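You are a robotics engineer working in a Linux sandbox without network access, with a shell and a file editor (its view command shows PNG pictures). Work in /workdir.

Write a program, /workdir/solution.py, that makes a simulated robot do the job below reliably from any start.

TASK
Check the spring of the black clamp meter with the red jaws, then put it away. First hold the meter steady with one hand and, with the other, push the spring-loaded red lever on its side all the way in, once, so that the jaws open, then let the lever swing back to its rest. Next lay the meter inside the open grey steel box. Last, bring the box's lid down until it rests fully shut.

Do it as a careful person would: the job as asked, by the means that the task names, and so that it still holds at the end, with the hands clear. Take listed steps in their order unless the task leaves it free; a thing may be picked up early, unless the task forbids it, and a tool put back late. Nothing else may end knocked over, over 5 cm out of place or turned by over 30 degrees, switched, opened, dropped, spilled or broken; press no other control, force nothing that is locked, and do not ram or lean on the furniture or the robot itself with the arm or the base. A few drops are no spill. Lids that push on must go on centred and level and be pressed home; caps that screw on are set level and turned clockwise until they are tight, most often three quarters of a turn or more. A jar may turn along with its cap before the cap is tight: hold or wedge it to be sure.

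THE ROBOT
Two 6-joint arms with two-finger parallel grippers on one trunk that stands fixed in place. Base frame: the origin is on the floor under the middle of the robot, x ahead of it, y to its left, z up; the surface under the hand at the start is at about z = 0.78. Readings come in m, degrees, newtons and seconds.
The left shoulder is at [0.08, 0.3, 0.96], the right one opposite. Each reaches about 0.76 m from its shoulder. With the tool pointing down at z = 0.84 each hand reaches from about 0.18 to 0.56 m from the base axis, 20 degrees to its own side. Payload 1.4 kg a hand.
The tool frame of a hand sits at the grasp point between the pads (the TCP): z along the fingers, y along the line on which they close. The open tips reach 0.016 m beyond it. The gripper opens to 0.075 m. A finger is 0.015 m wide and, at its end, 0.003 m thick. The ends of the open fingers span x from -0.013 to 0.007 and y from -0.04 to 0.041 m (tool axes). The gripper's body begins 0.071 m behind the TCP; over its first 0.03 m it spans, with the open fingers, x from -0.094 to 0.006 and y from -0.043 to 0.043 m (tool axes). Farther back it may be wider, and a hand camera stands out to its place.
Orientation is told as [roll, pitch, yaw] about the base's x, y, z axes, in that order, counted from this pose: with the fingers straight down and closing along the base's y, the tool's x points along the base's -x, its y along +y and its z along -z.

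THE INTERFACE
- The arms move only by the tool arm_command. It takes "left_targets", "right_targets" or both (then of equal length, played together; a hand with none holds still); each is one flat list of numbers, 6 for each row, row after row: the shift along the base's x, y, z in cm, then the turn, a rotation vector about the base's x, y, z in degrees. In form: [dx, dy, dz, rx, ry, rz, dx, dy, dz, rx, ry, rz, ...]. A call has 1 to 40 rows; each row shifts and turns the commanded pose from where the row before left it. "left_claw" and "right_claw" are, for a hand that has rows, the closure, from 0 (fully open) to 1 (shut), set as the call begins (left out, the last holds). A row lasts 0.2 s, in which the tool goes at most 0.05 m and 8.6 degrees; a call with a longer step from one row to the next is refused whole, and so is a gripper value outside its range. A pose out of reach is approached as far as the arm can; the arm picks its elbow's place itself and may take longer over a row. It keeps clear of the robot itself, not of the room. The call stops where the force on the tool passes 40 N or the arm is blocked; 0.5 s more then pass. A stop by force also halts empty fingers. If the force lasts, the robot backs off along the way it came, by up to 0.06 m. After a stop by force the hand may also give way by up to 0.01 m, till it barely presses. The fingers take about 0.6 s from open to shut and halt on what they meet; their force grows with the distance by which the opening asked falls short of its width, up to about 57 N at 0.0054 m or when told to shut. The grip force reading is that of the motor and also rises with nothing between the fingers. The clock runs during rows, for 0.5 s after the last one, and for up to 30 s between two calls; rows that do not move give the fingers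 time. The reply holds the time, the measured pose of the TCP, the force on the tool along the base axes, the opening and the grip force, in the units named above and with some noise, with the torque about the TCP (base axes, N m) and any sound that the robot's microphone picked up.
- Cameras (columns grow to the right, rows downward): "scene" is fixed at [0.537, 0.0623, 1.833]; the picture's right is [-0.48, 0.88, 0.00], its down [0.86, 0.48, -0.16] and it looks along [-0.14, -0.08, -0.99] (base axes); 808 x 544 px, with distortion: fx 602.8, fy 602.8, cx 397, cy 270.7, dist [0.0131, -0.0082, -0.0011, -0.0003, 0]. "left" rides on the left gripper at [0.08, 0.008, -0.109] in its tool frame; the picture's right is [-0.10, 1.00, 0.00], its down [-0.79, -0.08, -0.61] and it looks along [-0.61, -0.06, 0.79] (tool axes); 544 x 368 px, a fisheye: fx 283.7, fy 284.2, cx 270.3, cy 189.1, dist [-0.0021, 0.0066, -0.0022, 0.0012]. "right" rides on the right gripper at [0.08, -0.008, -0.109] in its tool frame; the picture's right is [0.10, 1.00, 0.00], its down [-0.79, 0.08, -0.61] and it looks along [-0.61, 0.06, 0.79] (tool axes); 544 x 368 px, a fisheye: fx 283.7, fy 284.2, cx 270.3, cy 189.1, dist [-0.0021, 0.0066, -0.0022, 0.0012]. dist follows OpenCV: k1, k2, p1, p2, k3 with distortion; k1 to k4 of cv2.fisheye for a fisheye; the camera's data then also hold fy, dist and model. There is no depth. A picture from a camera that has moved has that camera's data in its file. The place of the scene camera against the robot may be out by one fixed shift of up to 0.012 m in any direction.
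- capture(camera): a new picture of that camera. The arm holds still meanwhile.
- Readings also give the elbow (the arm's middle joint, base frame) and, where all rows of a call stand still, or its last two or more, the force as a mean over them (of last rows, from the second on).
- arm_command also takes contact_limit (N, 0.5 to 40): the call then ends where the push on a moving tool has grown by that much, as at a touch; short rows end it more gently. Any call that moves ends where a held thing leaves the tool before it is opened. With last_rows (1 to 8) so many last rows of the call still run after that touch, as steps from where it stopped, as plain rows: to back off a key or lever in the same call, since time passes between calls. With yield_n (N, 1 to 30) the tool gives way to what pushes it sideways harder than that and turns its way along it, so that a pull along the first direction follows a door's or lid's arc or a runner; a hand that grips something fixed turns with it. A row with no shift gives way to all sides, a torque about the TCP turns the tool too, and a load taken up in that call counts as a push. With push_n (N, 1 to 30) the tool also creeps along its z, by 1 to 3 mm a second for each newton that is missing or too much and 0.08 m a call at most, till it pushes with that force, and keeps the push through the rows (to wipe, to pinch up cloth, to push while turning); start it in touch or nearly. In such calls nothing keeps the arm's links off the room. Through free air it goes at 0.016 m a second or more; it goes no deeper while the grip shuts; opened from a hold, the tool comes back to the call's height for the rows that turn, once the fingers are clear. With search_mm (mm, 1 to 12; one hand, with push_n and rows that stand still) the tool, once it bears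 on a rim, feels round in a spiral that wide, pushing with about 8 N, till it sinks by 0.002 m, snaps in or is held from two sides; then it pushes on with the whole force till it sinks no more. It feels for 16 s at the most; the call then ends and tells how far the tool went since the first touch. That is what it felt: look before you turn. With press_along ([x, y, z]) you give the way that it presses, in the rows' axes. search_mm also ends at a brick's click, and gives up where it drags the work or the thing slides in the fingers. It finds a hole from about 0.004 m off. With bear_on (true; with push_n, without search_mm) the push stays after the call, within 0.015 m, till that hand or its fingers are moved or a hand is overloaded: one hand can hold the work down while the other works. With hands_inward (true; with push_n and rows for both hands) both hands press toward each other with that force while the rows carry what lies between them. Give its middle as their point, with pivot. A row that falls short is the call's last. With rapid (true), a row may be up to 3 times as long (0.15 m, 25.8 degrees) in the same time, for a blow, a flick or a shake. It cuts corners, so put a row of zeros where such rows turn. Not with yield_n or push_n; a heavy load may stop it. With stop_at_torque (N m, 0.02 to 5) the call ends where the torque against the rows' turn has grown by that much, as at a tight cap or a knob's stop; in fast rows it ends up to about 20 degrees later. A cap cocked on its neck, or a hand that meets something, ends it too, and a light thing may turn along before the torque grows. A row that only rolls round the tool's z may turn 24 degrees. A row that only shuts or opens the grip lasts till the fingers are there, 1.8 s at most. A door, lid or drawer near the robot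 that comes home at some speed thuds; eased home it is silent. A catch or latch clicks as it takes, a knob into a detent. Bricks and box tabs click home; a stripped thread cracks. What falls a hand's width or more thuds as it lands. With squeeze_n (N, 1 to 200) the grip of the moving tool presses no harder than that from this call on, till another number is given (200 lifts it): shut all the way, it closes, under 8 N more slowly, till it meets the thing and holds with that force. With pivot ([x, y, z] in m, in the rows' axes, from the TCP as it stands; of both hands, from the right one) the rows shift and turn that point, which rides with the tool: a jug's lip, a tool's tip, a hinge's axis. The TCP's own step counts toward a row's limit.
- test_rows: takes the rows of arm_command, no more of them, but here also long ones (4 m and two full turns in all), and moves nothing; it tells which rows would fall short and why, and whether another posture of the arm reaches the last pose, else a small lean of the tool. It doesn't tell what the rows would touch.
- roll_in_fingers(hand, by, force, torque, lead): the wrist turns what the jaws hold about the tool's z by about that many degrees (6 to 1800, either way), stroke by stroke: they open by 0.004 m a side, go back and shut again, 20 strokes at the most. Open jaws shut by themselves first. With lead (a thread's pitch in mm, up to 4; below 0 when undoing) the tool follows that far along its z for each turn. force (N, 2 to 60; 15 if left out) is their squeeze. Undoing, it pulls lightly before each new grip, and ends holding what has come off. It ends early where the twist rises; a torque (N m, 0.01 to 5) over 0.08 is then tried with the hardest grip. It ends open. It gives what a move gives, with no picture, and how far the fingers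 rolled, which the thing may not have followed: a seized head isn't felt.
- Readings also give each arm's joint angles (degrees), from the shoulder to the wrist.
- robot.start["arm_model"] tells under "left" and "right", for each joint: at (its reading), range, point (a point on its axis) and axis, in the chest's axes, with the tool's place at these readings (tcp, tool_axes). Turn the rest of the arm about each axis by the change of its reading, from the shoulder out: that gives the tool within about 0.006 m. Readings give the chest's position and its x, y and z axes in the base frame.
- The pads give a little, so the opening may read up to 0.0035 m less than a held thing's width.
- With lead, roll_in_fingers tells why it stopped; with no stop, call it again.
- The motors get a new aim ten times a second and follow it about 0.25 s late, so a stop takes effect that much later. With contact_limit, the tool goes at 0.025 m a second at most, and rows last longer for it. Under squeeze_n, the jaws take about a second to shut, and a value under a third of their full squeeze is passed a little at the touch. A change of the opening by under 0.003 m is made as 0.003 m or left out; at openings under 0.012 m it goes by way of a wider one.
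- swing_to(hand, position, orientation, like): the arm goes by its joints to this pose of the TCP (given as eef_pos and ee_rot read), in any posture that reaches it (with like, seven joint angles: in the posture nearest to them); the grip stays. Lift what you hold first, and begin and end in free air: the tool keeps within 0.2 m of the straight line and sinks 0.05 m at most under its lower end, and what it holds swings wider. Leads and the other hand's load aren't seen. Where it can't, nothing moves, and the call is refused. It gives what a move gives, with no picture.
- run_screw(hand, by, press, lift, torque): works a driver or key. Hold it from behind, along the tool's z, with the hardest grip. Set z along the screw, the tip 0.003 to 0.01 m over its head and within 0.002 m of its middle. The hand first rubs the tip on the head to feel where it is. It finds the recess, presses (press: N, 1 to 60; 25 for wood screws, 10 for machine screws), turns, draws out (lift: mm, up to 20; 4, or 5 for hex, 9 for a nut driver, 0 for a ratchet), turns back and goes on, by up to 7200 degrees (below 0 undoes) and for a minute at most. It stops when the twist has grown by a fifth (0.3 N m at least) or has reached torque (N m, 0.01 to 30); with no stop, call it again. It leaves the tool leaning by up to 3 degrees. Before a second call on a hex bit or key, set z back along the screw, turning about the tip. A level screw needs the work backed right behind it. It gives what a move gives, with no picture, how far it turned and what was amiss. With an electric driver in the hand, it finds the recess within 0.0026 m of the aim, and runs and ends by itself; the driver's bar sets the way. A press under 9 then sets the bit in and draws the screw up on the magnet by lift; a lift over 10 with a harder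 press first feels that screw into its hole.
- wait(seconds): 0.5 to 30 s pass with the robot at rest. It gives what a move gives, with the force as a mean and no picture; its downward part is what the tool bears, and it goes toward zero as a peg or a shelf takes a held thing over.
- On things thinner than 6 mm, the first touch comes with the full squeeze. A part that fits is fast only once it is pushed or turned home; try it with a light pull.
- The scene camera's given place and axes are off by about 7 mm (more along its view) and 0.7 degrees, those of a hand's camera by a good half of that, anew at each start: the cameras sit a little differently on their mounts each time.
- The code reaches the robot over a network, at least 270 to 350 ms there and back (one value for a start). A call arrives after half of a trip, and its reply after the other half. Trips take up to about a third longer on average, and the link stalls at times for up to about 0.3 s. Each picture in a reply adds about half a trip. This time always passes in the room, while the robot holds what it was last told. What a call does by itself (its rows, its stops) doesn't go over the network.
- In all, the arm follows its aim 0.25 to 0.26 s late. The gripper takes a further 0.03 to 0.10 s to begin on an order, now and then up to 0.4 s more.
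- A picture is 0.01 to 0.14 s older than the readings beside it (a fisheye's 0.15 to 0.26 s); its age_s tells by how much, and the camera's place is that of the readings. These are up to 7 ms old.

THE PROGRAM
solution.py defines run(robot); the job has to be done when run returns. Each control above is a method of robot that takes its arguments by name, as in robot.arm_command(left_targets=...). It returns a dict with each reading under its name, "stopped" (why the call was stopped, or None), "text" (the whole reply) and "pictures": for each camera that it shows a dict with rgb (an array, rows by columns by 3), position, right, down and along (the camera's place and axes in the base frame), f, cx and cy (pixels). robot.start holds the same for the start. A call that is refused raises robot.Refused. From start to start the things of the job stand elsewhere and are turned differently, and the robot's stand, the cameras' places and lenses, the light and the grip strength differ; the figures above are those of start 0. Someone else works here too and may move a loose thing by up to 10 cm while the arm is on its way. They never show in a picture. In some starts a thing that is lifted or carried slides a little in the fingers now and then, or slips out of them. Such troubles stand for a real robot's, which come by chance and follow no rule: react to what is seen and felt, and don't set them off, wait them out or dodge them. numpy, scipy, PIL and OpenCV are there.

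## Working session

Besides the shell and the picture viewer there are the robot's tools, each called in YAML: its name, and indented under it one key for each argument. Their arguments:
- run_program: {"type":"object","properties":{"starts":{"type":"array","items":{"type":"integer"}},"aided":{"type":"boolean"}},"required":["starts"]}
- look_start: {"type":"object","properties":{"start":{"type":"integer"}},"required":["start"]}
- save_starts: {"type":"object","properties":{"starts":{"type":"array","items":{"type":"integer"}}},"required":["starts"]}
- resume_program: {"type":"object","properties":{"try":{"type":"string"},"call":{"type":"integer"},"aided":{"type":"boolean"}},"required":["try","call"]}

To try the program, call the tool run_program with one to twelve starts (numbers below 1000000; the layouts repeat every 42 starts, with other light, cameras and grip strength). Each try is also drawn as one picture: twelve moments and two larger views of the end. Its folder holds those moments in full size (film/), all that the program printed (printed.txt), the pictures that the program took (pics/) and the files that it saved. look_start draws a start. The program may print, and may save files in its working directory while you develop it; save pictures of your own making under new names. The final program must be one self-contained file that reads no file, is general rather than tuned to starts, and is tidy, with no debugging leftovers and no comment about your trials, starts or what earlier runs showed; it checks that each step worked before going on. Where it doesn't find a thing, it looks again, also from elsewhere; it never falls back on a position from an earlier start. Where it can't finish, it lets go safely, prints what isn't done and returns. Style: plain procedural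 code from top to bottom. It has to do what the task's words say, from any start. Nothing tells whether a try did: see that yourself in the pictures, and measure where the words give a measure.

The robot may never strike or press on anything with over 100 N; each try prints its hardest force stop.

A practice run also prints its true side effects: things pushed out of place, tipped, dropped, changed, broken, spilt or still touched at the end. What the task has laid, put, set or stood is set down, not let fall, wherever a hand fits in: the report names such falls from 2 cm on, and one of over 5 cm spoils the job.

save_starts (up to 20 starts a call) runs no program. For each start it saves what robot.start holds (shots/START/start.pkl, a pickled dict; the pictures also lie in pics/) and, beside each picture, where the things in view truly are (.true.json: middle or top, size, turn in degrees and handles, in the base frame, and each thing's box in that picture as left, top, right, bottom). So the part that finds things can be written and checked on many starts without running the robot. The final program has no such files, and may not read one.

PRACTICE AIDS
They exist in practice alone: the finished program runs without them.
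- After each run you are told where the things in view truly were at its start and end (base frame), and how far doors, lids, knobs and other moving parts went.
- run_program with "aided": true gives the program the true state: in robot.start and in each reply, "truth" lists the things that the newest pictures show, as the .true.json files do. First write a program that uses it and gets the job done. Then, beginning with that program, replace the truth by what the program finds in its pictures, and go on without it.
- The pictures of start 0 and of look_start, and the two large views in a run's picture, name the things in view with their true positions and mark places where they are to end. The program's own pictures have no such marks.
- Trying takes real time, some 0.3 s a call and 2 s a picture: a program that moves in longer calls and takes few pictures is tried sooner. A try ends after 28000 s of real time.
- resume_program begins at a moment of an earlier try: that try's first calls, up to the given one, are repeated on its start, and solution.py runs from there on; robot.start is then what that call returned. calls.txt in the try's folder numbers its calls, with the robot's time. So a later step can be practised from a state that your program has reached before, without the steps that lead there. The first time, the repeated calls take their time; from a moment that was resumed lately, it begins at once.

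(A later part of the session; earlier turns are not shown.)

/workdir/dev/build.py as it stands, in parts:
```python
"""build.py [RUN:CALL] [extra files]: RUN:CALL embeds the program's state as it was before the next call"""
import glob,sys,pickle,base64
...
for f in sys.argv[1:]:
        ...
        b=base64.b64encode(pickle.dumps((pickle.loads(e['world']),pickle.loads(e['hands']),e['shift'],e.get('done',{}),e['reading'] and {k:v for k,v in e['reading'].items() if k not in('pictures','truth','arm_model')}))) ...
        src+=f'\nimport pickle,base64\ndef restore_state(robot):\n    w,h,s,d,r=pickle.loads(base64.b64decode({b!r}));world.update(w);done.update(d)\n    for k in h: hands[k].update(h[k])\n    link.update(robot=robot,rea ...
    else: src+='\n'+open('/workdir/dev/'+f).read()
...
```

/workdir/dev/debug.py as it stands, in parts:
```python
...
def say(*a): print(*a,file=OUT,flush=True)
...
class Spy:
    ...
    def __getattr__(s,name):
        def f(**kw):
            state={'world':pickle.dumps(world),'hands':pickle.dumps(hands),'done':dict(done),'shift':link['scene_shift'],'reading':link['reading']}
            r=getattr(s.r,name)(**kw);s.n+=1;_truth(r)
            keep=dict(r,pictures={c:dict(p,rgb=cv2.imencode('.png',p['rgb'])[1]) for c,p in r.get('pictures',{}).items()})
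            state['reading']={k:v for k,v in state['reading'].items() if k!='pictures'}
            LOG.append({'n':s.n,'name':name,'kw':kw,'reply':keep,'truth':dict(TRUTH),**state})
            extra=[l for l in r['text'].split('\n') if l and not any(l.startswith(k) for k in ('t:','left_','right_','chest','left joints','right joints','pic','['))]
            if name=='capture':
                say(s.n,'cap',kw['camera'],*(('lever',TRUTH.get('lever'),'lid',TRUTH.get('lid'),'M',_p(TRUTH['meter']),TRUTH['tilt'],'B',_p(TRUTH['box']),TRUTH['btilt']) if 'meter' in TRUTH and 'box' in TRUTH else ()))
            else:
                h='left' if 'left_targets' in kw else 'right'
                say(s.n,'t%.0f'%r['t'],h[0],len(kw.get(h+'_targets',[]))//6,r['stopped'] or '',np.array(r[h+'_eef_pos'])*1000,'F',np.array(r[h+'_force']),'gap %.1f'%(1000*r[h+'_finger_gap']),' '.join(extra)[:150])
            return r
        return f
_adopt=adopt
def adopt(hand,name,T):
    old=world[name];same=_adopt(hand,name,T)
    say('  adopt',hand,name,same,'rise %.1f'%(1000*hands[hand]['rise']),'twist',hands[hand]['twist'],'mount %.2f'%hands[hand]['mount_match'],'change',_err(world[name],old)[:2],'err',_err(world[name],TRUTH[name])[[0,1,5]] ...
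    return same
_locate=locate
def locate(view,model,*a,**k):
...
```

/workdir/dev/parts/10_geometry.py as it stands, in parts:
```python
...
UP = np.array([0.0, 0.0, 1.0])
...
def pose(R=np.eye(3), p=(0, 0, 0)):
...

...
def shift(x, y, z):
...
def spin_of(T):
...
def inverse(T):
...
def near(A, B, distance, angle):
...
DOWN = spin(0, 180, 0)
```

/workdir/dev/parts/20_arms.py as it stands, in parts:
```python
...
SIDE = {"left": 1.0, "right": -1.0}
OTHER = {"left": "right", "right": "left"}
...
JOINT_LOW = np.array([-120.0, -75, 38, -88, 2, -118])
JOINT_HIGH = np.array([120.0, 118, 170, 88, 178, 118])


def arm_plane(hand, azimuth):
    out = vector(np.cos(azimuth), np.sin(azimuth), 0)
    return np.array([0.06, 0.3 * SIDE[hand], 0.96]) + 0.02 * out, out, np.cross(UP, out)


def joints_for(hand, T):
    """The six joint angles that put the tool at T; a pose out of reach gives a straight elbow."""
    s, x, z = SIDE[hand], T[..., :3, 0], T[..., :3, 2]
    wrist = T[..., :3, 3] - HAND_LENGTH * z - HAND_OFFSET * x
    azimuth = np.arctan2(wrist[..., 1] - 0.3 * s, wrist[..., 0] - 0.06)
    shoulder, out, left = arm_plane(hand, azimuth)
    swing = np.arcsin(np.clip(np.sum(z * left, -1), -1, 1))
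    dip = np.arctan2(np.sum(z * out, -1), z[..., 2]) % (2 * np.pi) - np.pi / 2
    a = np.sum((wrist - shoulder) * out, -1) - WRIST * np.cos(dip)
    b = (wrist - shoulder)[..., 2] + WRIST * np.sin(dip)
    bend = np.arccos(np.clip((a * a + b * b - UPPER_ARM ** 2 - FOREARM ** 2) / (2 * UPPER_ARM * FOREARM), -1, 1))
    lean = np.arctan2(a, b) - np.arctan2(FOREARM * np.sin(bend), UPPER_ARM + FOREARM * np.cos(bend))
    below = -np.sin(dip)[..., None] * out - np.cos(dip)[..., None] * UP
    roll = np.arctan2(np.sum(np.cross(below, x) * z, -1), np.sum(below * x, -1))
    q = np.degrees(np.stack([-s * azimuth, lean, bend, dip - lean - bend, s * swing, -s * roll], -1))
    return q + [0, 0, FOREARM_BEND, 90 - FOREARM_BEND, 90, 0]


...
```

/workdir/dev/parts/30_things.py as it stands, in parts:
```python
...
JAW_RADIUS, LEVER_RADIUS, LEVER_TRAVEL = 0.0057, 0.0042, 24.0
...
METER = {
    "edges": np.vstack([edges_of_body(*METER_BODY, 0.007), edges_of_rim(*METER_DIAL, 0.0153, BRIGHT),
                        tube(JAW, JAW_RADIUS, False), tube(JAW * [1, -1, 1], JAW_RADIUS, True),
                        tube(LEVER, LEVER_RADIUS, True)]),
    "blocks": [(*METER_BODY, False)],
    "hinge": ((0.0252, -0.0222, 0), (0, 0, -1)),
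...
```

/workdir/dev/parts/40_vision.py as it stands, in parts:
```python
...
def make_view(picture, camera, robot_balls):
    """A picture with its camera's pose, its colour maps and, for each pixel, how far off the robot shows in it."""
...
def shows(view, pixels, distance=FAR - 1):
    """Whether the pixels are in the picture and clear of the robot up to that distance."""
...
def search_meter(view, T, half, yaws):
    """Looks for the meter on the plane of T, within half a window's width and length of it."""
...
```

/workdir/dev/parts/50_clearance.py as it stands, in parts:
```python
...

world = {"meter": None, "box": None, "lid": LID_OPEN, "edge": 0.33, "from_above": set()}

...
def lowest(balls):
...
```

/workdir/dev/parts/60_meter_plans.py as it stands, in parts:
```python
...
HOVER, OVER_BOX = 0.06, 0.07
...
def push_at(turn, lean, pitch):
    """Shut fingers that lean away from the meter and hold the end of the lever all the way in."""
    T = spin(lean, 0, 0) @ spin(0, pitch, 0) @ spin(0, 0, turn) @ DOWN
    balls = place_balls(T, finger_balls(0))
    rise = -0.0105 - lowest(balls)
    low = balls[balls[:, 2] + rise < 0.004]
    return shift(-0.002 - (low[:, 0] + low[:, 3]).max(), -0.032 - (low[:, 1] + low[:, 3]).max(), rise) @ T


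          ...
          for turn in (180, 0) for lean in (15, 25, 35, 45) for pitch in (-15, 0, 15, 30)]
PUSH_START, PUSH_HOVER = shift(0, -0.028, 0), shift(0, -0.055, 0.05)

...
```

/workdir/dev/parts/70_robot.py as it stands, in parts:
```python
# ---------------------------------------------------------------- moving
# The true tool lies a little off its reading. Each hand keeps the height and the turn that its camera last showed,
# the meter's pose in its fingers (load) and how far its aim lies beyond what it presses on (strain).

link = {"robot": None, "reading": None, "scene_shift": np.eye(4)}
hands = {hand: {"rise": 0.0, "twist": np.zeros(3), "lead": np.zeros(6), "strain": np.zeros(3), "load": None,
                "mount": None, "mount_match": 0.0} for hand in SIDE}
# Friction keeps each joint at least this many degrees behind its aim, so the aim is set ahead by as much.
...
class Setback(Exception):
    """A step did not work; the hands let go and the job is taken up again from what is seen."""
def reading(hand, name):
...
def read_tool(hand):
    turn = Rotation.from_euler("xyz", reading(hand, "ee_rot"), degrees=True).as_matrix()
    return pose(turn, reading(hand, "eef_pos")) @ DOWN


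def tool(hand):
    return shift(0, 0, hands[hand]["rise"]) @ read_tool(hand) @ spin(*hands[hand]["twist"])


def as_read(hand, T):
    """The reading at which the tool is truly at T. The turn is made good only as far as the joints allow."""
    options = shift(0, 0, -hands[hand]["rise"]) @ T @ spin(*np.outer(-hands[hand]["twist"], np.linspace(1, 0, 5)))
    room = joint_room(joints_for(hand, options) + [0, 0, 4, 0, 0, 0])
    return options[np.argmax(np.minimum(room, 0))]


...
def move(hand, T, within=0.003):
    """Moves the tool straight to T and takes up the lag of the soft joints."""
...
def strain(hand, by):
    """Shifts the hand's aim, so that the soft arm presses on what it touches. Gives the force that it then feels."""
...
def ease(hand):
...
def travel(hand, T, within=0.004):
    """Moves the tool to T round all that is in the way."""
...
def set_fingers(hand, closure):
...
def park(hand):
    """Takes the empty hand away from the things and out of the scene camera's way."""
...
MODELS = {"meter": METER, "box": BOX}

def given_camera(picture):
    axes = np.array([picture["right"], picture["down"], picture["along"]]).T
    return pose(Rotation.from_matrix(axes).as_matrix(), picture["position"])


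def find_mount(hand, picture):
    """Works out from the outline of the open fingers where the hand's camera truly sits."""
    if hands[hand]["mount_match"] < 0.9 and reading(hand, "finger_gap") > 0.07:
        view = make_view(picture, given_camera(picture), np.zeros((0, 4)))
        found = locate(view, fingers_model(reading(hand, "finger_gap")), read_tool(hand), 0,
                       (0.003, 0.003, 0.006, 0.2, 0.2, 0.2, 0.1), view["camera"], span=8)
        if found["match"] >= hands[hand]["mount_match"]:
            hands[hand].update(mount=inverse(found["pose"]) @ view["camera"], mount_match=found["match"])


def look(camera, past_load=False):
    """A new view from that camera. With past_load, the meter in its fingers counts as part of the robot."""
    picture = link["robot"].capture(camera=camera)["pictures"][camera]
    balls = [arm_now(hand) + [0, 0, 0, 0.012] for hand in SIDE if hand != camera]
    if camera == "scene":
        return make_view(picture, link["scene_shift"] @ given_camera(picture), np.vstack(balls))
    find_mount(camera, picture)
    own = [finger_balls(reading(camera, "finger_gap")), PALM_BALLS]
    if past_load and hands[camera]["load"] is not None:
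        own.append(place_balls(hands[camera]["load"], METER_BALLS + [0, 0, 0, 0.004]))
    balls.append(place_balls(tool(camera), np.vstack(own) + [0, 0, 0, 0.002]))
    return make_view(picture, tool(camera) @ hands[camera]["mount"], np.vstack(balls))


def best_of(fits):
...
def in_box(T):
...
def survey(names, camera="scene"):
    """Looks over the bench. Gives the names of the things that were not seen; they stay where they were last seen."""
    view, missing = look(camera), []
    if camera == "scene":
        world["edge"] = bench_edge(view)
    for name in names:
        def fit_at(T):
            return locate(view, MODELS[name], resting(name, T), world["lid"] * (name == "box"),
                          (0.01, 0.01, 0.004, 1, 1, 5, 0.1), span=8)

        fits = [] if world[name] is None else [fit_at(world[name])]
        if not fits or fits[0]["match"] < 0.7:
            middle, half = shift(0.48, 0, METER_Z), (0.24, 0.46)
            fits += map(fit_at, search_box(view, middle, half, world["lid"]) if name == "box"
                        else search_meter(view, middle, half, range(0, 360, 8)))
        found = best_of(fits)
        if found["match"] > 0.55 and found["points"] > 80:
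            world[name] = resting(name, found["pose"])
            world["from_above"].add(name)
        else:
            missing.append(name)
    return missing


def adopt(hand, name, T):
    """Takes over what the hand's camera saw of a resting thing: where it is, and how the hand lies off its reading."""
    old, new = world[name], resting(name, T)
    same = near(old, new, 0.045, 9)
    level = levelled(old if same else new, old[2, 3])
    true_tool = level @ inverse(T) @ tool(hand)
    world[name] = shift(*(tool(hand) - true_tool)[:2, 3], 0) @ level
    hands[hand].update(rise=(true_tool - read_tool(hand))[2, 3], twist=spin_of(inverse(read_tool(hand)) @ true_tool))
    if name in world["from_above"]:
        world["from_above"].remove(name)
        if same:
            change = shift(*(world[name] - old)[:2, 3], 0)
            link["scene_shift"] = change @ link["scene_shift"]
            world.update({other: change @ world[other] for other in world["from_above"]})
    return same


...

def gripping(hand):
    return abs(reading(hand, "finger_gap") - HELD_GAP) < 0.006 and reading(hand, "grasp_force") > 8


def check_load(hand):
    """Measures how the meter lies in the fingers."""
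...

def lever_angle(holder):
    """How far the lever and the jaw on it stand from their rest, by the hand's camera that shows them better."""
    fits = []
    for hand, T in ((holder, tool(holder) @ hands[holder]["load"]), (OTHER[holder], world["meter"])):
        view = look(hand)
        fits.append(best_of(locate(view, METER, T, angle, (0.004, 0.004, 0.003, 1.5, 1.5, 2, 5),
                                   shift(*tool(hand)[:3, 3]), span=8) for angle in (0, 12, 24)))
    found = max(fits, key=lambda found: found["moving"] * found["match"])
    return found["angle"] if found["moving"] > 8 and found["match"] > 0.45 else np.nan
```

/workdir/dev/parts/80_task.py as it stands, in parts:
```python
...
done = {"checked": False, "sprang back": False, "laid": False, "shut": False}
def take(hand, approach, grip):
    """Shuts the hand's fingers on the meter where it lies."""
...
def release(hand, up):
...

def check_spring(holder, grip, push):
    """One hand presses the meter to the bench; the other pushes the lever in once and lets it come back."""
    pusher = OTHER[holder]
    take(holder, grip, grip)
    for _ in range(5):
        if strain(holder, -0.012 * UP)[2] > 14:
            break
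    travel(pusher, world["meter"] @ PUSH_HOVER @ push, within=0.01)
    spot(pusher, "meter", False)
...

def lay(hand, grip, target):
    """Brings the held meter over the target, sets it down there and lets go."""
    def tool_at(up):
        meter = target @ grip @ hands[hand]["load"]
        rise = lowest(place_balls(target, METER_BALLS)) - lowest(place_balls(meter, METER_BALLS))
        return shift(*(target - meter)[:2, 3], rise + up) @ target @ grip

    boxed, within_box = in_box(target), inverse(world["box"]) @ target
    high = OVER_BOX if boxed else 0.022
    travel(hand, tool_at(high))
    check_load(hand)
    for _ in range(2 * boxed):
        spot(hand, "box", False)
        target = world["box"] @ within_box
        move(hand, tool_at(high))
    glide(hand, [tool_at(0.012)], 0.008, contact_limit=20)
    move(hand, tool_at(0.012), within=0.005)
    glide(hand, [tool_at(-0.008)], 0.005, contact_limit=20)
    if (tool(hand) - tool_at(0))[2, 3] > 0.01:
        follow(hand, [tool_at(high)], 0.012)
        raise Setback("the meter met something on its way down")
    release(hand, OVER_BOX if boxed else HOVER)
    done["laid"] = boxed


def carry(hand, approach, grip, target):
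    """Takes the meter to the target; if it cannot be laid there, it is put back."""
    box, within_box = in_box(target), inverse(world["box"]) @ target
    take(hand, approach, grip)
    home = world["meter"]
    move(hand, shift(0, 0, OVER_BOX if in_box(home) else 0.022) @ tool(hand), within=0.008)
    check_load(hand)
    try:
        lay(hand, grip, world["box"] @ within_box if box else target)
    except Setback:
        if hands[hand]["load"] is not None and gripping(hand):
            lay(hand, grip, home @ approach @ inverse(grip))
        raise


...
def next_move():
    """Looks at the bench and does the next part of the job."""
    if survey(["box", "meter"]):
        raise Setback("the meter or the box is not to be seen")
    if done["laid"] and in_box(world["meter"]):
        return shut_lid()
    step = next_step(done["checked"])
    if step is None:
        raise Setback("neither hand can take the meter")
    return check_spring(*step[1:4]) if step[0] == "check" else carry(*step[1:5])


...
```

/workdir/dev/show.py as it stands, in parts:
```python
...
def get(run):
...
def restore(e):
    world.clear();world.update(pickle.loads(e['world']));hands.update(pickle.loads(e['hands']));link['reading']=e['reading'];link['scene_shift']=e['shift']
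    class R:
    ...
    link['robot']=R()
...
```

View /workdir/start0/pics/000_scene.png

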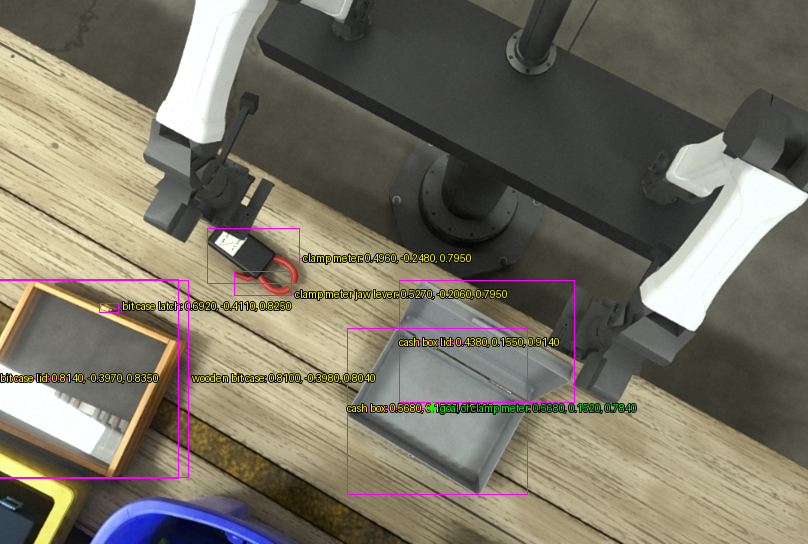

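```bash
cd /workdir/dev; cp -r parts parts_v1; python - <<'E'
import re
def sub(f,a,b,n=1):
    s=open('parts/'+f).read(); assert s.count(a)>=1,(f,a); open('parts/'+f,'w').write(s.replace(a,b) if n==0 else s.replace(a,b,n))
sub('20_arms.py','''JOINT_HIGH = np.array([120.0, 118, 170, 88, 178, 118])

''','''JOINT_HIGH = np.array([120.0, 118, 170, 88, 178, 118])
# Places are given as the scene camera sees them. Each arm lies off its readings by a shift that its camera shows.
offsets = {hand: np.zeros(3) for hand in SIDE}


def arm_root(hand):
    return np.array([0.06, 0.3 * SIDE[hand], 0.96]) + offsets[hand]

''')
sub('20_arms.py','return np.array([0.06, 0.3 * SIDE[hand], 0.96]) + 0.02 * out','return arm_root(hand) + 0.02 * out')
sub('20_arms.py','np.arctan2(wrist[..., 1] - 0.3 * s, wrist[..., 0] - 0.06)','np.arctan2(wrist[..., 1] - arm_root(hand)[1], wrist[..., 0] - arm_root(hand)[0])')
sub('50_clearance.py',', "from_above": set()}','}')
sub('60_meter_plans.py','''    rise = -0.0105 - lowest(balls)
    low = balls[balls[:, 2] + rise < 0.004]
    return shift(-0.002 - ''','''    rise = -0.0105 + 0.0002 * max(lean - 25, 0) - lowest(balls)
    low = balls[balls[:, 2] + rise < 0.004]
    return shift(0.002 - ''')
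sub('60_meter_plans.py','shift(0, -0.028, 0), shift(0, -0.055, 0.05)','shift(0.006, -0.028, 0), shift(0.006, -0.055, 0.05)')
sub('70_robot.py','''# The true tool lies a little off its reading. Each hand keeps the height and the turn that its camera last showed,
# the meter's pose in its fingers (load) and how far its aim lies beyond what it presses on (strain).

link = {"robot": None, "reading": None, "scene_shift": np.eye(4)}
hands = {hand: {"rise": 0.0, "twist": np.zeros(3), "lead": np.zeros(6), "strain": np.zeros(3), "load": None,
                "mount": None, "mount_match": 0.0} for hand in SIDE}''','''# Each hand keeps how far it is turned off its reading (twist), the meter's pose in its fingers (load), how far its
# aim lies beyond what it presses on (strain) and where its camera sits (mount).

link = {"robot": None, "reading": None, "doubt": None}
hands = {hand: {"twist": np.zeros(3), "lead": np.zeros(6), "strain": np.zeros(3), "load": None, "mount": None,
                "mount_match": 0.0} for hand in SIDE}''')
sub('70_robot.py','pose(turn, reading(hand, "eef_pos")) @ DOWN','pose(turn, reading(hand, "eef_pos") + offsets[hand]) @ DOWN')
sub('70_robot.py','return shift(0, 0, hands[hand]["rise"]) @ read_tool','return read_tool')
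sub('70_robot.py','options = shift(0, 0, -hands[hand]["rise"]) @ T @ spin','options = T @ spin')
sub('70_robot.py','view = make_view(picture, given_camera(picture), np.zeros((0, 4)))','view = make_view(picture, shift(*offsets[hand]) @ given_camera(picture), np.zeros((0, 4)))')
sub('70_robot.py','link["scene_shift"] @ given_camera(picture)','given_camera(picture)')
sub('70_robot.py','''            world["from_above"].add(name)
''','')
s=open('parts/70_robot.py').read()
a=s.index('def adopt(');b=s.index('def gripping(')
s=s[:a]+'''def hand_error(hand, name, seen):
    """The offset and the twist of the hand that make the thing, which its camera sees so, lie where it is known to."""
    true_tool = world[name] @ inverse(seen) @ tool(hand)
    return offsets[hand] + (true_tool - tool(hand))[:3, 3], spin_of(inverse(read_tool(hand)) @ true_tool)


def adopt(hand, offset, twist):
    offsets[hand], hands[hand]["twist"] = offset, twist
    if not hands[OTHER[hand]]["twist"].any():
        offsets[OTHER[hand]] = offset * [1, 1, 0]


def spot(hand, name, held=False):
    """Looks at a resting thing with the hand's camera, to learn exactly how the hand stands to it.

    A large surprise means that either the thing was moved or the hand is far off; the next survey tells which.
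    """
    view = look(hand, past_load=True)

    def fit_at(T):
        return locate(view, MODELS[name], T, world["lid"] * (name == "box"), (0.008, 0.008, 0.006, 3, 3, 4, 0.1),
                      shift(*tool(hand)[:3, 3]), span=12)

    found = fit_at(world[name])
    if found["match"] < 0.7 and name == "meter" and not held:
        found = best_of([found, *map(fit_at, search_meter(view, world[name], (0.06, 0.06), range(0, 360, 8)))])
    if found["match"] < 0.5 or found["points"] < 40:
        raise Setback(f"the {hand} hand does not see the {name}")
    offset, twist = hand_error(hand, name, found["pose"])
    if np.linalg.norm(offset) > 0.06 or np.linalg.norm(twist) > 11:
        raise Setback(f"the {name} is not where it was")
    if np.linalg.norm((offset - offsets[hand])[:2]) > 0.022 and not held:
        link["doubt"] = name, world[name], (hand, offset, twist)
        raise Setback(f"the {name} is not where it was expected")
    adopt(hand, offset, twist)


def settle_doubt():
    if link["doubt"]:
        name, before, error = link["doubt"]
        if near(world[name], before, 0.006, 3):
            adopt(*error)
    link["doubt"] = None


'''+s[b:]
a=s.index('def lever_angle(')
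s=s[:a]+'''def lever_angle(holder):
    """How far the lever and the jaw on it stand from their rest, or nan if neither hand's camera shows them."""
    for hand, T in ((OTHER[holder], world["meter"]), (holder, tool(holder) @ hands[holder]["load"])):
        view = look(hand)
        found = best_of(locate(view, METER, T, angle, (0.004, 0.004, 0.003, 1.5, 1.5, 2, 5),
                               shift(*tool(hand)[:3, 3]), span=8) for angle in (0, 12, 24))
        if found["match"] > 0.45 and found["moving"] > 10:
            if hand != holder:
                adopt(hand, *hand_error(hand, "meter", found["pose"]))
            return found["angle"]
    return np.nan
'''
open('parts/70_robot.py','w').write(s)
s=open('parts/80_task.py').read()
a=s.index('def check_spring(');b=s.index('def lay(')
s=s[:a]+'''def push_lever(holder, push):
    """Presses the other hand's shut fingers ever harder on the lever, keeping them in line, until it is all the way in."""
    pusher, axes = OTHER[holder], world["meter"][:3, :3]
    rest, angle, progress = np.nan_to_num(lever_angle(holder)), 0, 0
    for _ in range(15):
        aim = shift(PUSH_START[0, 3] * (1 - np.nan_to_num(angle) / LEVER_TRAVEL), 0, 0) @ push
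        x, _, z = np.clip((aim - inverse(world["meter"]) @ tool(pusher))[:3, 3], -0.004, 0.004)
        force = -strain(pusher, axes @ (x, 0.01, z)) @ axes[:, 1]
        angle = lever_angle(holder) - rest
        progress += (angle > 0.7 * LEVER_TRAVEL) + 1.0 * (angle > LEVER_TRAVEL - 0.7)
        if progress > 5 or force > 26:
            break
    done["checked"] = bool(progress > 0 or np.isnan(angle))
    ease(pusher)
    move(pusher, world["meter"] @ PUSH_START @ push, within=0.006)
    done["sprang back"] = not lever_angle(holder) - rest > 6


def check_spring(holder, grip, push):
    """One hand presses the meter to the bench; the other pushes the lever in once and lets it come back."""
    pusher = OTHER[holder]
    take(holder, grip, grip)
    for _ in range(5):
        if strain(holder, -0.012 * UP)[2] > 14:
            break
    travel(pusher, world["meter"] @ PUSH_HOVER @ push, within=0.01)
    spot(pusher, "meter", held=True)
    set_fingers(pusher, 1)
    for up in (0.016, 0, 0):
        move(pusher, world["meter"] @ shift(0, 0, up) @ PUSH_START @ push)
        spot(pusher, "meter", held=True)
    if not gripping(holder):
        raise Setback("the meter is not between the fingers")
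    push_lever(holder, push)
    move(pusher, world["meter"] @ PUSH_HOVER @ push, within=0.01)
    park(pusher)
    ease(holder)
    release(holder, HOVER)
    if not done["checked"]:
        raise Setback("the lever did not go in")


'''+s[b:]
s=s.replace('''    boxed, within_box = in_box(target), inverse(world["box"]) @ target
    high = OVER_BOX if boxed else 0.022
    travel(hand, tool_at(high))
    check_load(hand)
    for _ in range(2 * boxed):
        spot(hand, "box", False)
        target = world["box"] @ within_box
        move(hand, tool_at(high))
''','''    boxed = in_box(target)
    high = OVER_BOX if boxed else 0.022
    travel(hand, tool_at(high))
    check_load(hand)
    for _ in range(2 * boxed):
        spot(hand, "box")
        move(hand, tool_at(high))
''').replace('''    box, within_box = in_box(target), inverse(world["box"]) @ target
''','').replace('lay(hand, grip, world["box"] @ within_box if box else target)','lay(hand, grip, target)').replace('spot(hand, "box", False)','spot(hand, "box")').replace('''        raise Setback("the meter or the box is not to be seen")
''','''        raise Setback("the meter or the box is not to be seen")
    settle_doubt()
''')
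open('parts/80_task.py','w').write(s)
# dev tools
s=open('debug.py').read()
s=s.replace("'shift':link['scene_shift']","'shift':dict(offsets)")
a=s.index('_adopt=adopt');b=s.index('_locate=locate')
s=s[:a]+'''_adopt=adopt
def adopt(hand,offset,twist):
    _adopt(hand,offset,twist)
    say('  adopt',hand,'offset',1000*offset,'twist',twist,'mount %.2f'%hands[hand]['mount_match'])
'''+s[b:]
open('debug.py','w').write(s)
s=open('build.py').read().replace("link.update(robot=robot,reading=r,scene_shift=s)","link.update(robot=robot,reading=r);offsets.update(s)");open('build.py','w').write(s)
s=open('show.py').read().replace("link['scene_shift']=e['shift']","offsets.update(e['shift'])");open('show.py','w').write(s)
E
python build.py debug.py; python t11.py 0 3 7 10 17 28 31
```

```text
0 e0.35 M(0.50 -0.25 83) B(0.57 0.15 89) r g6 (0.41 -0.20 -120 0) 6.9 | check r g7 p25 6.8 | r g6 (0.41 -0.10 165 0) 3.7 | l g0 BOX(0.00 0.00 160 8) 2.1 4s
3 e0.40 M(0.54 -0.21 -119) B(0.53 0.06 -50) r g0 (0.46 -0.27 -165 0) 10.7 | check r g7 p25 9.5 | r g3 (0.48 -0.17 -59 0) 5.0 | l g15 BOX(0.00 0.00 0 0) 2.8 2s
7 e0.30 M(0.45 -0.18 -176) B(0.53 0.02 -69) r g0~12 (0.38 -0.27 -135 0) 13.3 | check r g7 p25 6.1 | r g6 (0.38 -0.15 -75 0) 3.0 | l g17 BOX(0.00 0.00 0 0) 1.4 5s
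10 e0.30 M(0.44 -0.09 135) B(0.39 0.25 -91) r g6 (0.36 -0.07 -149 0) 3.9 | check r g7 p25 3.9 | l g3 BOX(0.00 0.00 180 0) 0.5 6s
17 e0.45 M(0.54 -0.23 -170) B(0.58 0.14 29) r g0 (0.51 -0.20 -135 0) 14.7 | check r g4 p26 13.5 | r g3 (0.51 -0.20 89 0) 8.0 | r g17 (0.55 -0.10 -30 0) 6.2 | l g15 BOX(0.00 0.00 0 0) 2.8 2s
28 e0.40 M(0.53 -0.11 -10) B(0.61 0.13 109) r g19~6 (0.50 -0.15 105 0) 14.0 | r g6 (0.46 -0.25 -135 0) 9.9 | check r g7 p25 9.8 | r g3 (0.48 -0.17 -59 0) 5.9 | l g15 BOX(0.00 -0.02 180 8) 3.7 4s
31 e0.45 M(0.52 -0.16 -51) B(0.56 0.17 -114) r g6 (0.49 -0.25 -105 0) 13.0 | check r g7 p28 12.1 | r g6 (0.55 -0.10 -45 0) 5.7 | l g15 BOX(0.00 0.00 170 0) 3.5 2s
```

run_program:
  starts: [10]
  aided: true

```text
start 10: the program crashed; ended at 127 s after 70 calls; force stops 0; side effects: clamp meter is still touched; clamp meter jaw is still touched; picture: runs/013_start10/film.png
truly, at the start (base frame, m): clamp meter middle [0.436, -0.093, 0.795], turned 135.0 degrees; clamp meter jaw lever middle [0.422, -0.042, 0.795], turned to -0.0 degrees (shut 0.0, open 24.0); cash box top [0.394, 0.249, 0.784], turned -91.0 degrees; cash box lid middle [0.524, 0.247, 0.914], turned to 105.0 degrees (shut 0.0, open 105.0); cash box middle [0.394, 0.249, 0.806], turned -91.0 degrees; bit case latch middle [0.642, -0.411, 0.825], turned to -0.0 degrees (shut 0.0, open 100.0); inner red case latch middle [0.691, 0.426, 0.864], turned to 0.0 degrees (shut 0.0, open 110.0); bit case lid middle [0.764, -0.397, 0.835], turned to -0.0 degrees (shut 0.0, open 100.0); wooden bit case middle [0.76, -0.398, 0.804], turned -83.0 degrees; grinding point middle [0.813, -0.28, 0.813], turned -84.0 degrees; grinding point middle [0.815, -0.298, 0.813], turned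 -83.0 degrees; grinding point middle [0.818, -0.316, 0.813], turned -83.0 degrees; grinding point middle [0.82, -0.334, 0.813], turned -83.0 degrees; grinding point middle [0.826, -0.389, 0.813], turned -83.0 degrees; grinding point middle [0.828, -0.407, 0.813], turned -83.0 degrees
truly, at the end (base frame, m): clamp meter middle [0.385, -0.086, 0.795], turned -148.0 degrees; clamp meter jaw lever middle [0.332, -0.087, 0.795], turned to 3.8 degrees (shut 0.0, open 24.0); cash box top [0.394, 0.249, 0.784], turned -91.0 degrees; cash box lid middle [0.524, 0.247, 0.914], turned to 105.0 degrees (shut 0.0, open 105.0); cash box middle [0.394, 0.249, 0.806], turned -91.0 degrees; grinding point middle [0.813, -0.28, 0.813], turned -84.0 degrees; grinding point middle [0.815, -0.298, 0.813], turned -83.0 degrees
truly, parts that move: clamp meter jaw lever turns from 0 (shut) to 24 (open) degrees: -0 at the start, -0 to 3.8 on the way, 3.8 at the end; cash box lid turns from 0 (shut) to 105 (open) degrees: 105 at the start, 105 to 105 on the way, 105 at the end; bit case latch turns from 0 (shut) to 100 (open) degrees: -0 at the start, -0 to -0 on the way, -0 at the end; inner red case latch turns from 0 (shut) to 110 (open) degrees: 0 at the start, 0 to 0 on the way, 0 at the end; bit case lid turns from 0 (shut) to 100 (open) degrees: -0 at the start, -0 to -0 on the way, -0 at the end
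Traceback (most recent call last):
  File "solution.py", line 1381, in run
    try: _run(Spy(robot))
         ~~~~^^^^^^^^^^^^
  File "solution.py", line 1306, in run
    next_move()
    ~~~~~~~~~^^
  File "solution.py", line 1357, in f
    try: r=inner(*a,**k)
           ~~~~~^^^^^^^^
  File "solution.py", line 1293, in next_move
    return check_spring(*step[1:4]) if step[0] == "check" else carry(*step[1:5])
           ~~~~~~~~~~~~^^^^^^^^^^^^
  File "solution.py", line 1206, in check_spring
    push_lever(holder, push)
    ~~~~~~~~~~^^^^^^^^^^^^^^
  File "solution.py", line 1180, in push_lever
    force = -strain(pusher, axes @ (x, 0.01, z)) @ axes[:, 1]
             ~~~~~~^^^^^^^^^^^^^^^^^^^^^^^^^^^^^
  File "solution.py", line 963, in strain
    return np.array(reading(hand, "mean force"))
                    ~~~~~~~^^^^^^^^^^^^^^^^^^^^
  File "solution.py", line 889, in reading
    return link["reading"][f"{hand}_{name}"]
           ~~~~~~~~~~~~~~~^^^^^^^^^^^^^^^^^^
KeyError: 'left_mean force'
```

```bash
cd /workdir; cat runs/013*/trace.txt | cut -c1-150 | grep -v "^  fit" | tail -95; cd dev; python - <<'E'
from show import *
L=get('013')
for e in L[-4:]:
    if e['name']!='capture': print(e['kw'], e['reply']['text'])
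E
```

```text
  adopt right offset [-15.2   2.9   4.1] twist [0.  0.9 1.7] mount 1.00
8 t24 r 6  [ 465.7 -116.3  830.3] F [-10.1  -3.4  -0.5] gap 75.1 
9 cap right lever -0.0 lid 105.0 M (436 -93 795 y135) 0 B (394 249 780 y-91) 0
  adopt right offset [-16.    5.3   4.4] twist [-0.1  0.8  1.4] mount 1.00
10 t27 r 7  [ 465.7 -116.5  797.4] F [0.2 0.3 1.8] gap 75.1 
11 cap right lever -0.0 lid 105.0 M (436 -93 795 y135) 0 B (394 249 780 y-91) 0
  adopt right offset [-16.5   4.9   3.5] twist [-0.   0.6  1.3] mount 1.00
12 t30 r 1  [ 465.9 -116.5  796.2] F [-3.6 -0.1  1.1] gap 59.8 
13 cap right lever -0.0 lid 105.0 M (437 -92 795 y136) 0 B (394 249 780 y-91) 0
  load [-37.2   0.    4.5] tilt 0.2
14 t32 r 4  [ 463.9 -119.4  806.1] F [ 5.6  2.  -4.9] gap 59.8 
15 t33 r 3  [ 467.  -117.2  818.1] F [ 4.2  1.7 -3. ] gap 59.8 
16 cap right lever -0.0 lid 105.0 M (438 -94 815 y136) 1 B (394 249 780 y-91) 0
  load [-37.2   0.    4.5] tilt 0.4
17 t38 r 17  [418.9 -57.9 826.1] F [-5.5 -4.3 -2.2] gap 59.8 
18 t40 r 3  [416.2 -61.  818.1] F [ 3.3  1.1 -1. ] gap 59.8 
19 cap right lever -0.0 lid 105.0 M (385 -86 815 y-150) 1 B (394 249 780 y-91) 0
  load [-37.3   0.    4.4] tilt 0.4
20 t42 r 3  [415.3 -62.7 806.4] F [-2.3 -2.2 -1.4] gap 59.8 
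21 t44 r 6  [417.3 -60.3 796.9] F [-0.6 -0.8  2.1] gap 59.8 
22 t46 r 1  [417.7 -61.  797.6] F [ 0.7 -0.1  1. ] gap 74.8 
23 t49 r 8  [416.1 -60.4 850.2] F [-0.1 -1.  -2.6] gap 74.8 
24 t51 r 9  [400.2 -75.9 948.3] F [ 1.4  1.3 -1.2] gap 74.8 
25 t57 r 22  [ 238.1 -553.5  949.3] F [1.6 0.1 3.1] gap 74.8 
26 cap scene lever -0.0 lid 105.0 M (385 -86 795 y-150) 0 B (394 249 780 y-91) 0
  survey missing [] edge 0.288 (369 -78 795 y-151) (379 252 780 y-92)
== check right g[7] p[25] 5.1 from (369 -78 795 y-151)
27 t65 r 22  [434.6 -56.7 859.2] F [-2.5 -2.2  0.2] gap 74.8 
28 cap right lever -0.0 lid 105.0 M (385 -86 795 y-150) 0 B (394 249 780 y-91) 0
  adopt right offset [-16.1   1.    3.3] twist [-0.6  0.6  2.1] mount 1.00
29 t68 r 5  [431.8 -51.2 833.3] F [-0.3 -0.6  1.2] gap 74.8 
30 cap right lever -0.0 lid 105.0 M (385 -86 795 y-150) 0 B (394 249 780 y-91) 0
  adopt right offset [-15.8   0.8   3.1] twist [-1.   0.6  2.1] mount 1.00
31 t71 r 7  [433.  -50.1 798.8] F [ 0.6 -0.5  1.1] gap 74.8 
32 cap right lever -0.0 lid 105.0 M (385 -86 795 y-150) 0 B (394 249 780 y-91) 0
  adopt right offset [-15.6   0.9   2.3] twist [-1.1  0.6  2.1] mount 1.00
33 t73 r 1  [432.3 -50.4 797.2] F [-1.3 -0.5  1.8] gap 59.8 
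34 cap right lever -0.0 lid 105.0 M (385 -86 795 y-149) 0 B (394 249 780 y-91) 0
  load [-55.8  -0.1   4.4] tilt 0.1
35 t76 r 6  [432.6 -50.4 796.7] F [2.7 1.7 6.9] gap 59.8 
36 t78 r 6  [432.6 -50.3 796.1] F [5.2 3.3 9.8] gap 59.8 
37 t80 r 6  [432.8 -50.1 795.3] F [ 3.4  2.4 13.8] gap 59.8 
38 t88 l 39  [341.9   9.1 849.5] F [ 1.  -1.5  1.5] gap 75.1 
39 cap left lever -0.0 lid 105.0 M (385 -86 795 y-149) 0 B (394 249 780 y-91) 0
  adopt left offset [-15.4  19.8 -10.1] twist [5.1 3.2 0.6] mount 0.84
40 t91 l 1  [341.2   8.8 848.7] F [0.5 0.1 0.3] gap 0.0 
41 t93 l 7  [355.7 -31.9 829. ] F [-2.   3.5  1.2] gap 0.0 
42 cap left lever -0.0 lid 105.0 M (385 -86 795 y-149) 0 B (394 249 780 y-91) 0
  adopt left offset [ -8.6  24.6 -12. ] twist [4.8 1.9 2.7] mount 0.84
43 t95 l 4  [347.5 -37.6 812.9] F [0.1 0.  1.8] gap 0.0 
44 cap left lever -0.0 lid 105.0 M (385 -86 795 y-149) 0 B (394 249 780 y-91) 0
  adopt left offset [ -5.6  28.3 -12.4] twist [4.5 1.1 2.5] mount 0.84
45 t97 l 2  [343.5 -41.3 812.5] F [-0.7  3.1  0.9] gap 0.0 
46 cap left lever -0.0 lid 105.0 M (385 -86 795 y-149) 0 B (394 249 780 y-91) 0
  adopt left offset [ -4.9  29.9 -12.4] twist [4.7 1.  2.2] mount 0.84
47 cap left lever -0.0 lid 105.0 M (385 -86 795 y-149) 0 B (394 249 780 y-91) 0
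  adopt left offset [ -4.5  29.9 -12.2] twist [4.8 0.8 2.5] mount 0.84
  angle 0.3 pusher at [ -6.4 -72.4   5.3]
48 t100 l 6  [349.3 -51.1 813.8] F [-1.5  3.2  1.8] gap 0.0 
49 cap left lever -0.0 lid 105.0 M (385 -86 795 y-149) 0 B (394 249 780 y-91) 0
  adopt left offset [ -4.8  30.6 -12.1] twist [4.6 0.6 2.5] mount 0.84
  angle 2.1 pusher at [ -6.7 -61.7   6.7]
50 t103 l 6  [351.7 -54.9 811.3] F [-3.9  5.7  4.1] gap 0.0 
51 cap left lever 0.1 lid 105.0 M (385 -86 795 y-149) 0 B (394 249 780 y-91) 0
  adopt left offset [ -4.9  31.2 -12. ] twist [4.5 0.5 2.5] mount 0.84
  angle 1.8 pusher at [ -7.1 -57.8   4.3]
52 t106 l 6  [352.2 -55.8 810.9] F [-7.9 10.1  7.2] gap 0.0 
53 cap left lever 0.5 lid 105.0 M (385 -86 795 y-149) 0 B (394 249 780 y-91) 0
  adopt left offset [ -5.4  31.6 -11.8] twist [4.3 0.2 2.3] mount 0.84
  angle 1.3 pusher at [ -6.9 -57.4   4.1]
54 t108 l 6  [353.1 -56.6 810.4] F [-9.  12.3 10.8] gap 0.0 
55 cap left lever 1.1 lid 105.0 M (385 -86 795 y-149) 0 B (394 249 780 y-91) 0
56 cap right lever 1.1 lid 105.0 M (385 -86 795 y-149) 0 B (394 249 780 y-91) 0
  angle nan pusher at [ -7.3 -56.3   3.6]
57 t112 l 6  [353.9 -57.7 810.1] F [-10.7  13.4  14. ] gap 0.0 
58 cap left lever 1.7 lid 105.0 M (385 -86 795 y-149) 0 B (394 249 780 y-91) 0
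  adopt left offset [ -7.1  32.  -11.3] twist [4.2 0.2 2.4] mount 0.84
  angle 1.5 pusher at [ -6.1 -56.    3.8]
59 t114 l 6  [354.8 -58.5 809.8] F [-11.7  15.5  15.4] gap 0.0 
60 cap left lever 2.3 lid 105.0 M (385 -86 795 y-149) 0 B (394 249 780 y-91) 0
  adopt left offset [ -8.1  32.4 -11. ] twist [4.1 0.3 2.4] mount 0.84
  angle 0.7 pusher at [ -5.9 -55.7   3.8]
61 t117 l 6  [355.6 -59.4 809.2] F [-13.3  16.5  16.6] gap 0.0 
62 cap left lever 3.0 lid 105.0 M (385 -86 795 y-148) 0 B (394 249 780 y-91) 0
63 cap right lever 3.0 lid 105.0 M (385 -86 795 y-148) 0 B (394 249 780 y-91) 0
  angle nan pusher at [ -6.1 -54.6   3.2]
64 t120 l 6  [356.3 -60.5 808.8] F [-14.1  18.8  18.7] gap 0.0 
65 cap left lever 3.7 lid 105.0 M (385 -86 795 y-148) 0 B (394 249 780 y-91) 0
66 cap right lever 3.7 lid 105.0 M (385 -86 795 y-148) 0 B (394 249 780 y-91) 0
  angle nan pusher at [ -6.2 -53.2   2.8]
67 t124 l 6  [356.7 -60.4 808.7] F [-14.4  17.4  18.9] gap 0.0 
68 cap left lever 3.8 lid 105.0 M (385 -86 795 y-148) 0 B (394 249 780 y-91) 0
69 cap right lever 3.8 lid 105.0 M (385 -86 795 y-148) 0 B (394 249 780 y-91) 0
  angle nan pusher at [ -6.6 -53.1   2.7]
70 t127 l 6  [356.7 -60.4 808.7] F [-14.2  17.5  18.7] gap 0.0 left hand out of reach, approached as far as the arm can: row 4 (row 4: the arm would m
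{'left_targets': [0.11828121285318463, -0.22031215079904273, 0.07392376427180518, 0.0, 0.0, 0.0, 0.11828121285318463, -0.22031215079904273, 0.07392376427180518, 0.0, 0.0, 0.0, 0.11828121285318463, -0.22031215079904273, 0.07392376427180518, 0.0, 0.0, 0.0, 0.11828121285318463, -0.22031215079904273, 0.07392376427180518, 0.0, 0.0, 0.0, 0.0, 0.0, 0.0, 0.0, 0.0, 0.0, 0.0, 0.0, 0.0, 0.0, 0.0, 0.0]} t: 123.9
left_eef_pos: [0.3567, -0.0604, 0.8087]
left_ee_rot: [25.7, -1.6, -144.7]
left_force: [-14.4, 17.4, 18.9]
left_mean force: [-13.92, 17.77, 18.7]
left_torque: [0.23, 0.2, 0.04]
left_finger_gap: 0.0
left_grasp_force: 41.9
left_joint angles: [55.5, 32.7, 0.0, 109.1, 12.5, 88.9, -88.6]
left_elbow: [0.1518, 0.166, 1.1819]
right_eef_pos: [0.4332, -0.0508, 0.795]
right_ee_rot: [-0.8, -0.6, 32.3]
right_force: [2.5, 0.0, 12.5]
right_mean force: [1.66, 0.39, 13.19]
right_torque: [0.0, 0.22, 0.13]
right_finger_gap: 0.0598
right_grasp_force: 56.1
right_joint angles: [33.9, 58.8, 0.0, 59.0, 61.7, 90.8, 1.6]
right_elbow: [0.2639, -0.1629, 1.097]
left joints allow a turn about the tool's z of: [0.0, -10.0]
chest position: [-0.0004, 0.0003, 0.9601]
chest axes: [[1.0, 0.0, 0.0007], [0.0, 1.0, -0.0004], [-0.0007, 0.0004, 1.0]]
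{'left_targets': [0.10962702035510705, -0.22519662148773822, 0.0764237642718049, 0.0, 0.0, 0.0, 0.10962702035510705, -0.22519662148773822, 0.0764237642718049, 0.0, 0.0, 0.0, 0.10962702035510705, -0.22519662148773822, 0.0764237642718049, 0.0, 0.0, 0.0, 0.10962702035510705, -0.22519662148773822, 0.0764237642718049, 0.0, 0.0, 0.0, 0.0, 0.0, 0.0, 0.0, 0.0, 0.0, 0.0, 0.0, 0.0, 0.0, 0.0, 0.0]} t: 126.8
left_eef_pos: [0.3567, -0.0604, 0.8087]
left_ee_rot: [25.7, -1.6, -144.7]
left_force: [-14.2, 17.5, 18.7]
left_torque: [0.26, 0.26, 0.0]
left_finger_gap: 0.0
left_grasp_force: 42.3
left_joint angles: [55.5, 32.8, 0.0, 109.1, 12.5, 88.9, -88.6]
left_elbow: [0.1518, 0.166, 1.1819]
left hand out of reach, approached as far as the arm can: row 4 (row 4: the arm would meet the other arm; short by 0.003 m and 0.0 degrees)
right_eef_pos: [0.4332, -0.0508, 0.795]
right_ee_rot: [-0.8, -0.6, 32.3]
right_force: [1.3, 0.8, 14.0]
right_torque: [0.0, 0.16, 0.12]
right_finger_gap: 0.0598
right_grasp_force: 55.9
right_joint angles: [33.9, 58.8, 0.0, 59.0, 61.7, 90.8, 1.6]
right_elbow: [0.2639, -0.1629, 1.097]
left joints allow a turn about the tool's z of: [0.0, -10.0]
chest position: [-0.0004, 0.0003, 0.9601]
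chest axes: [[1.0, 0.0, 0.0007], [0.0, 1.0, -0.0004], [-0.0007, 0.0004, 1.0]]
```

```bash
cd /workdir/dev; python show.py 013 39 42 46 47 53 55 56 62 68
```

```text
(no output)
```

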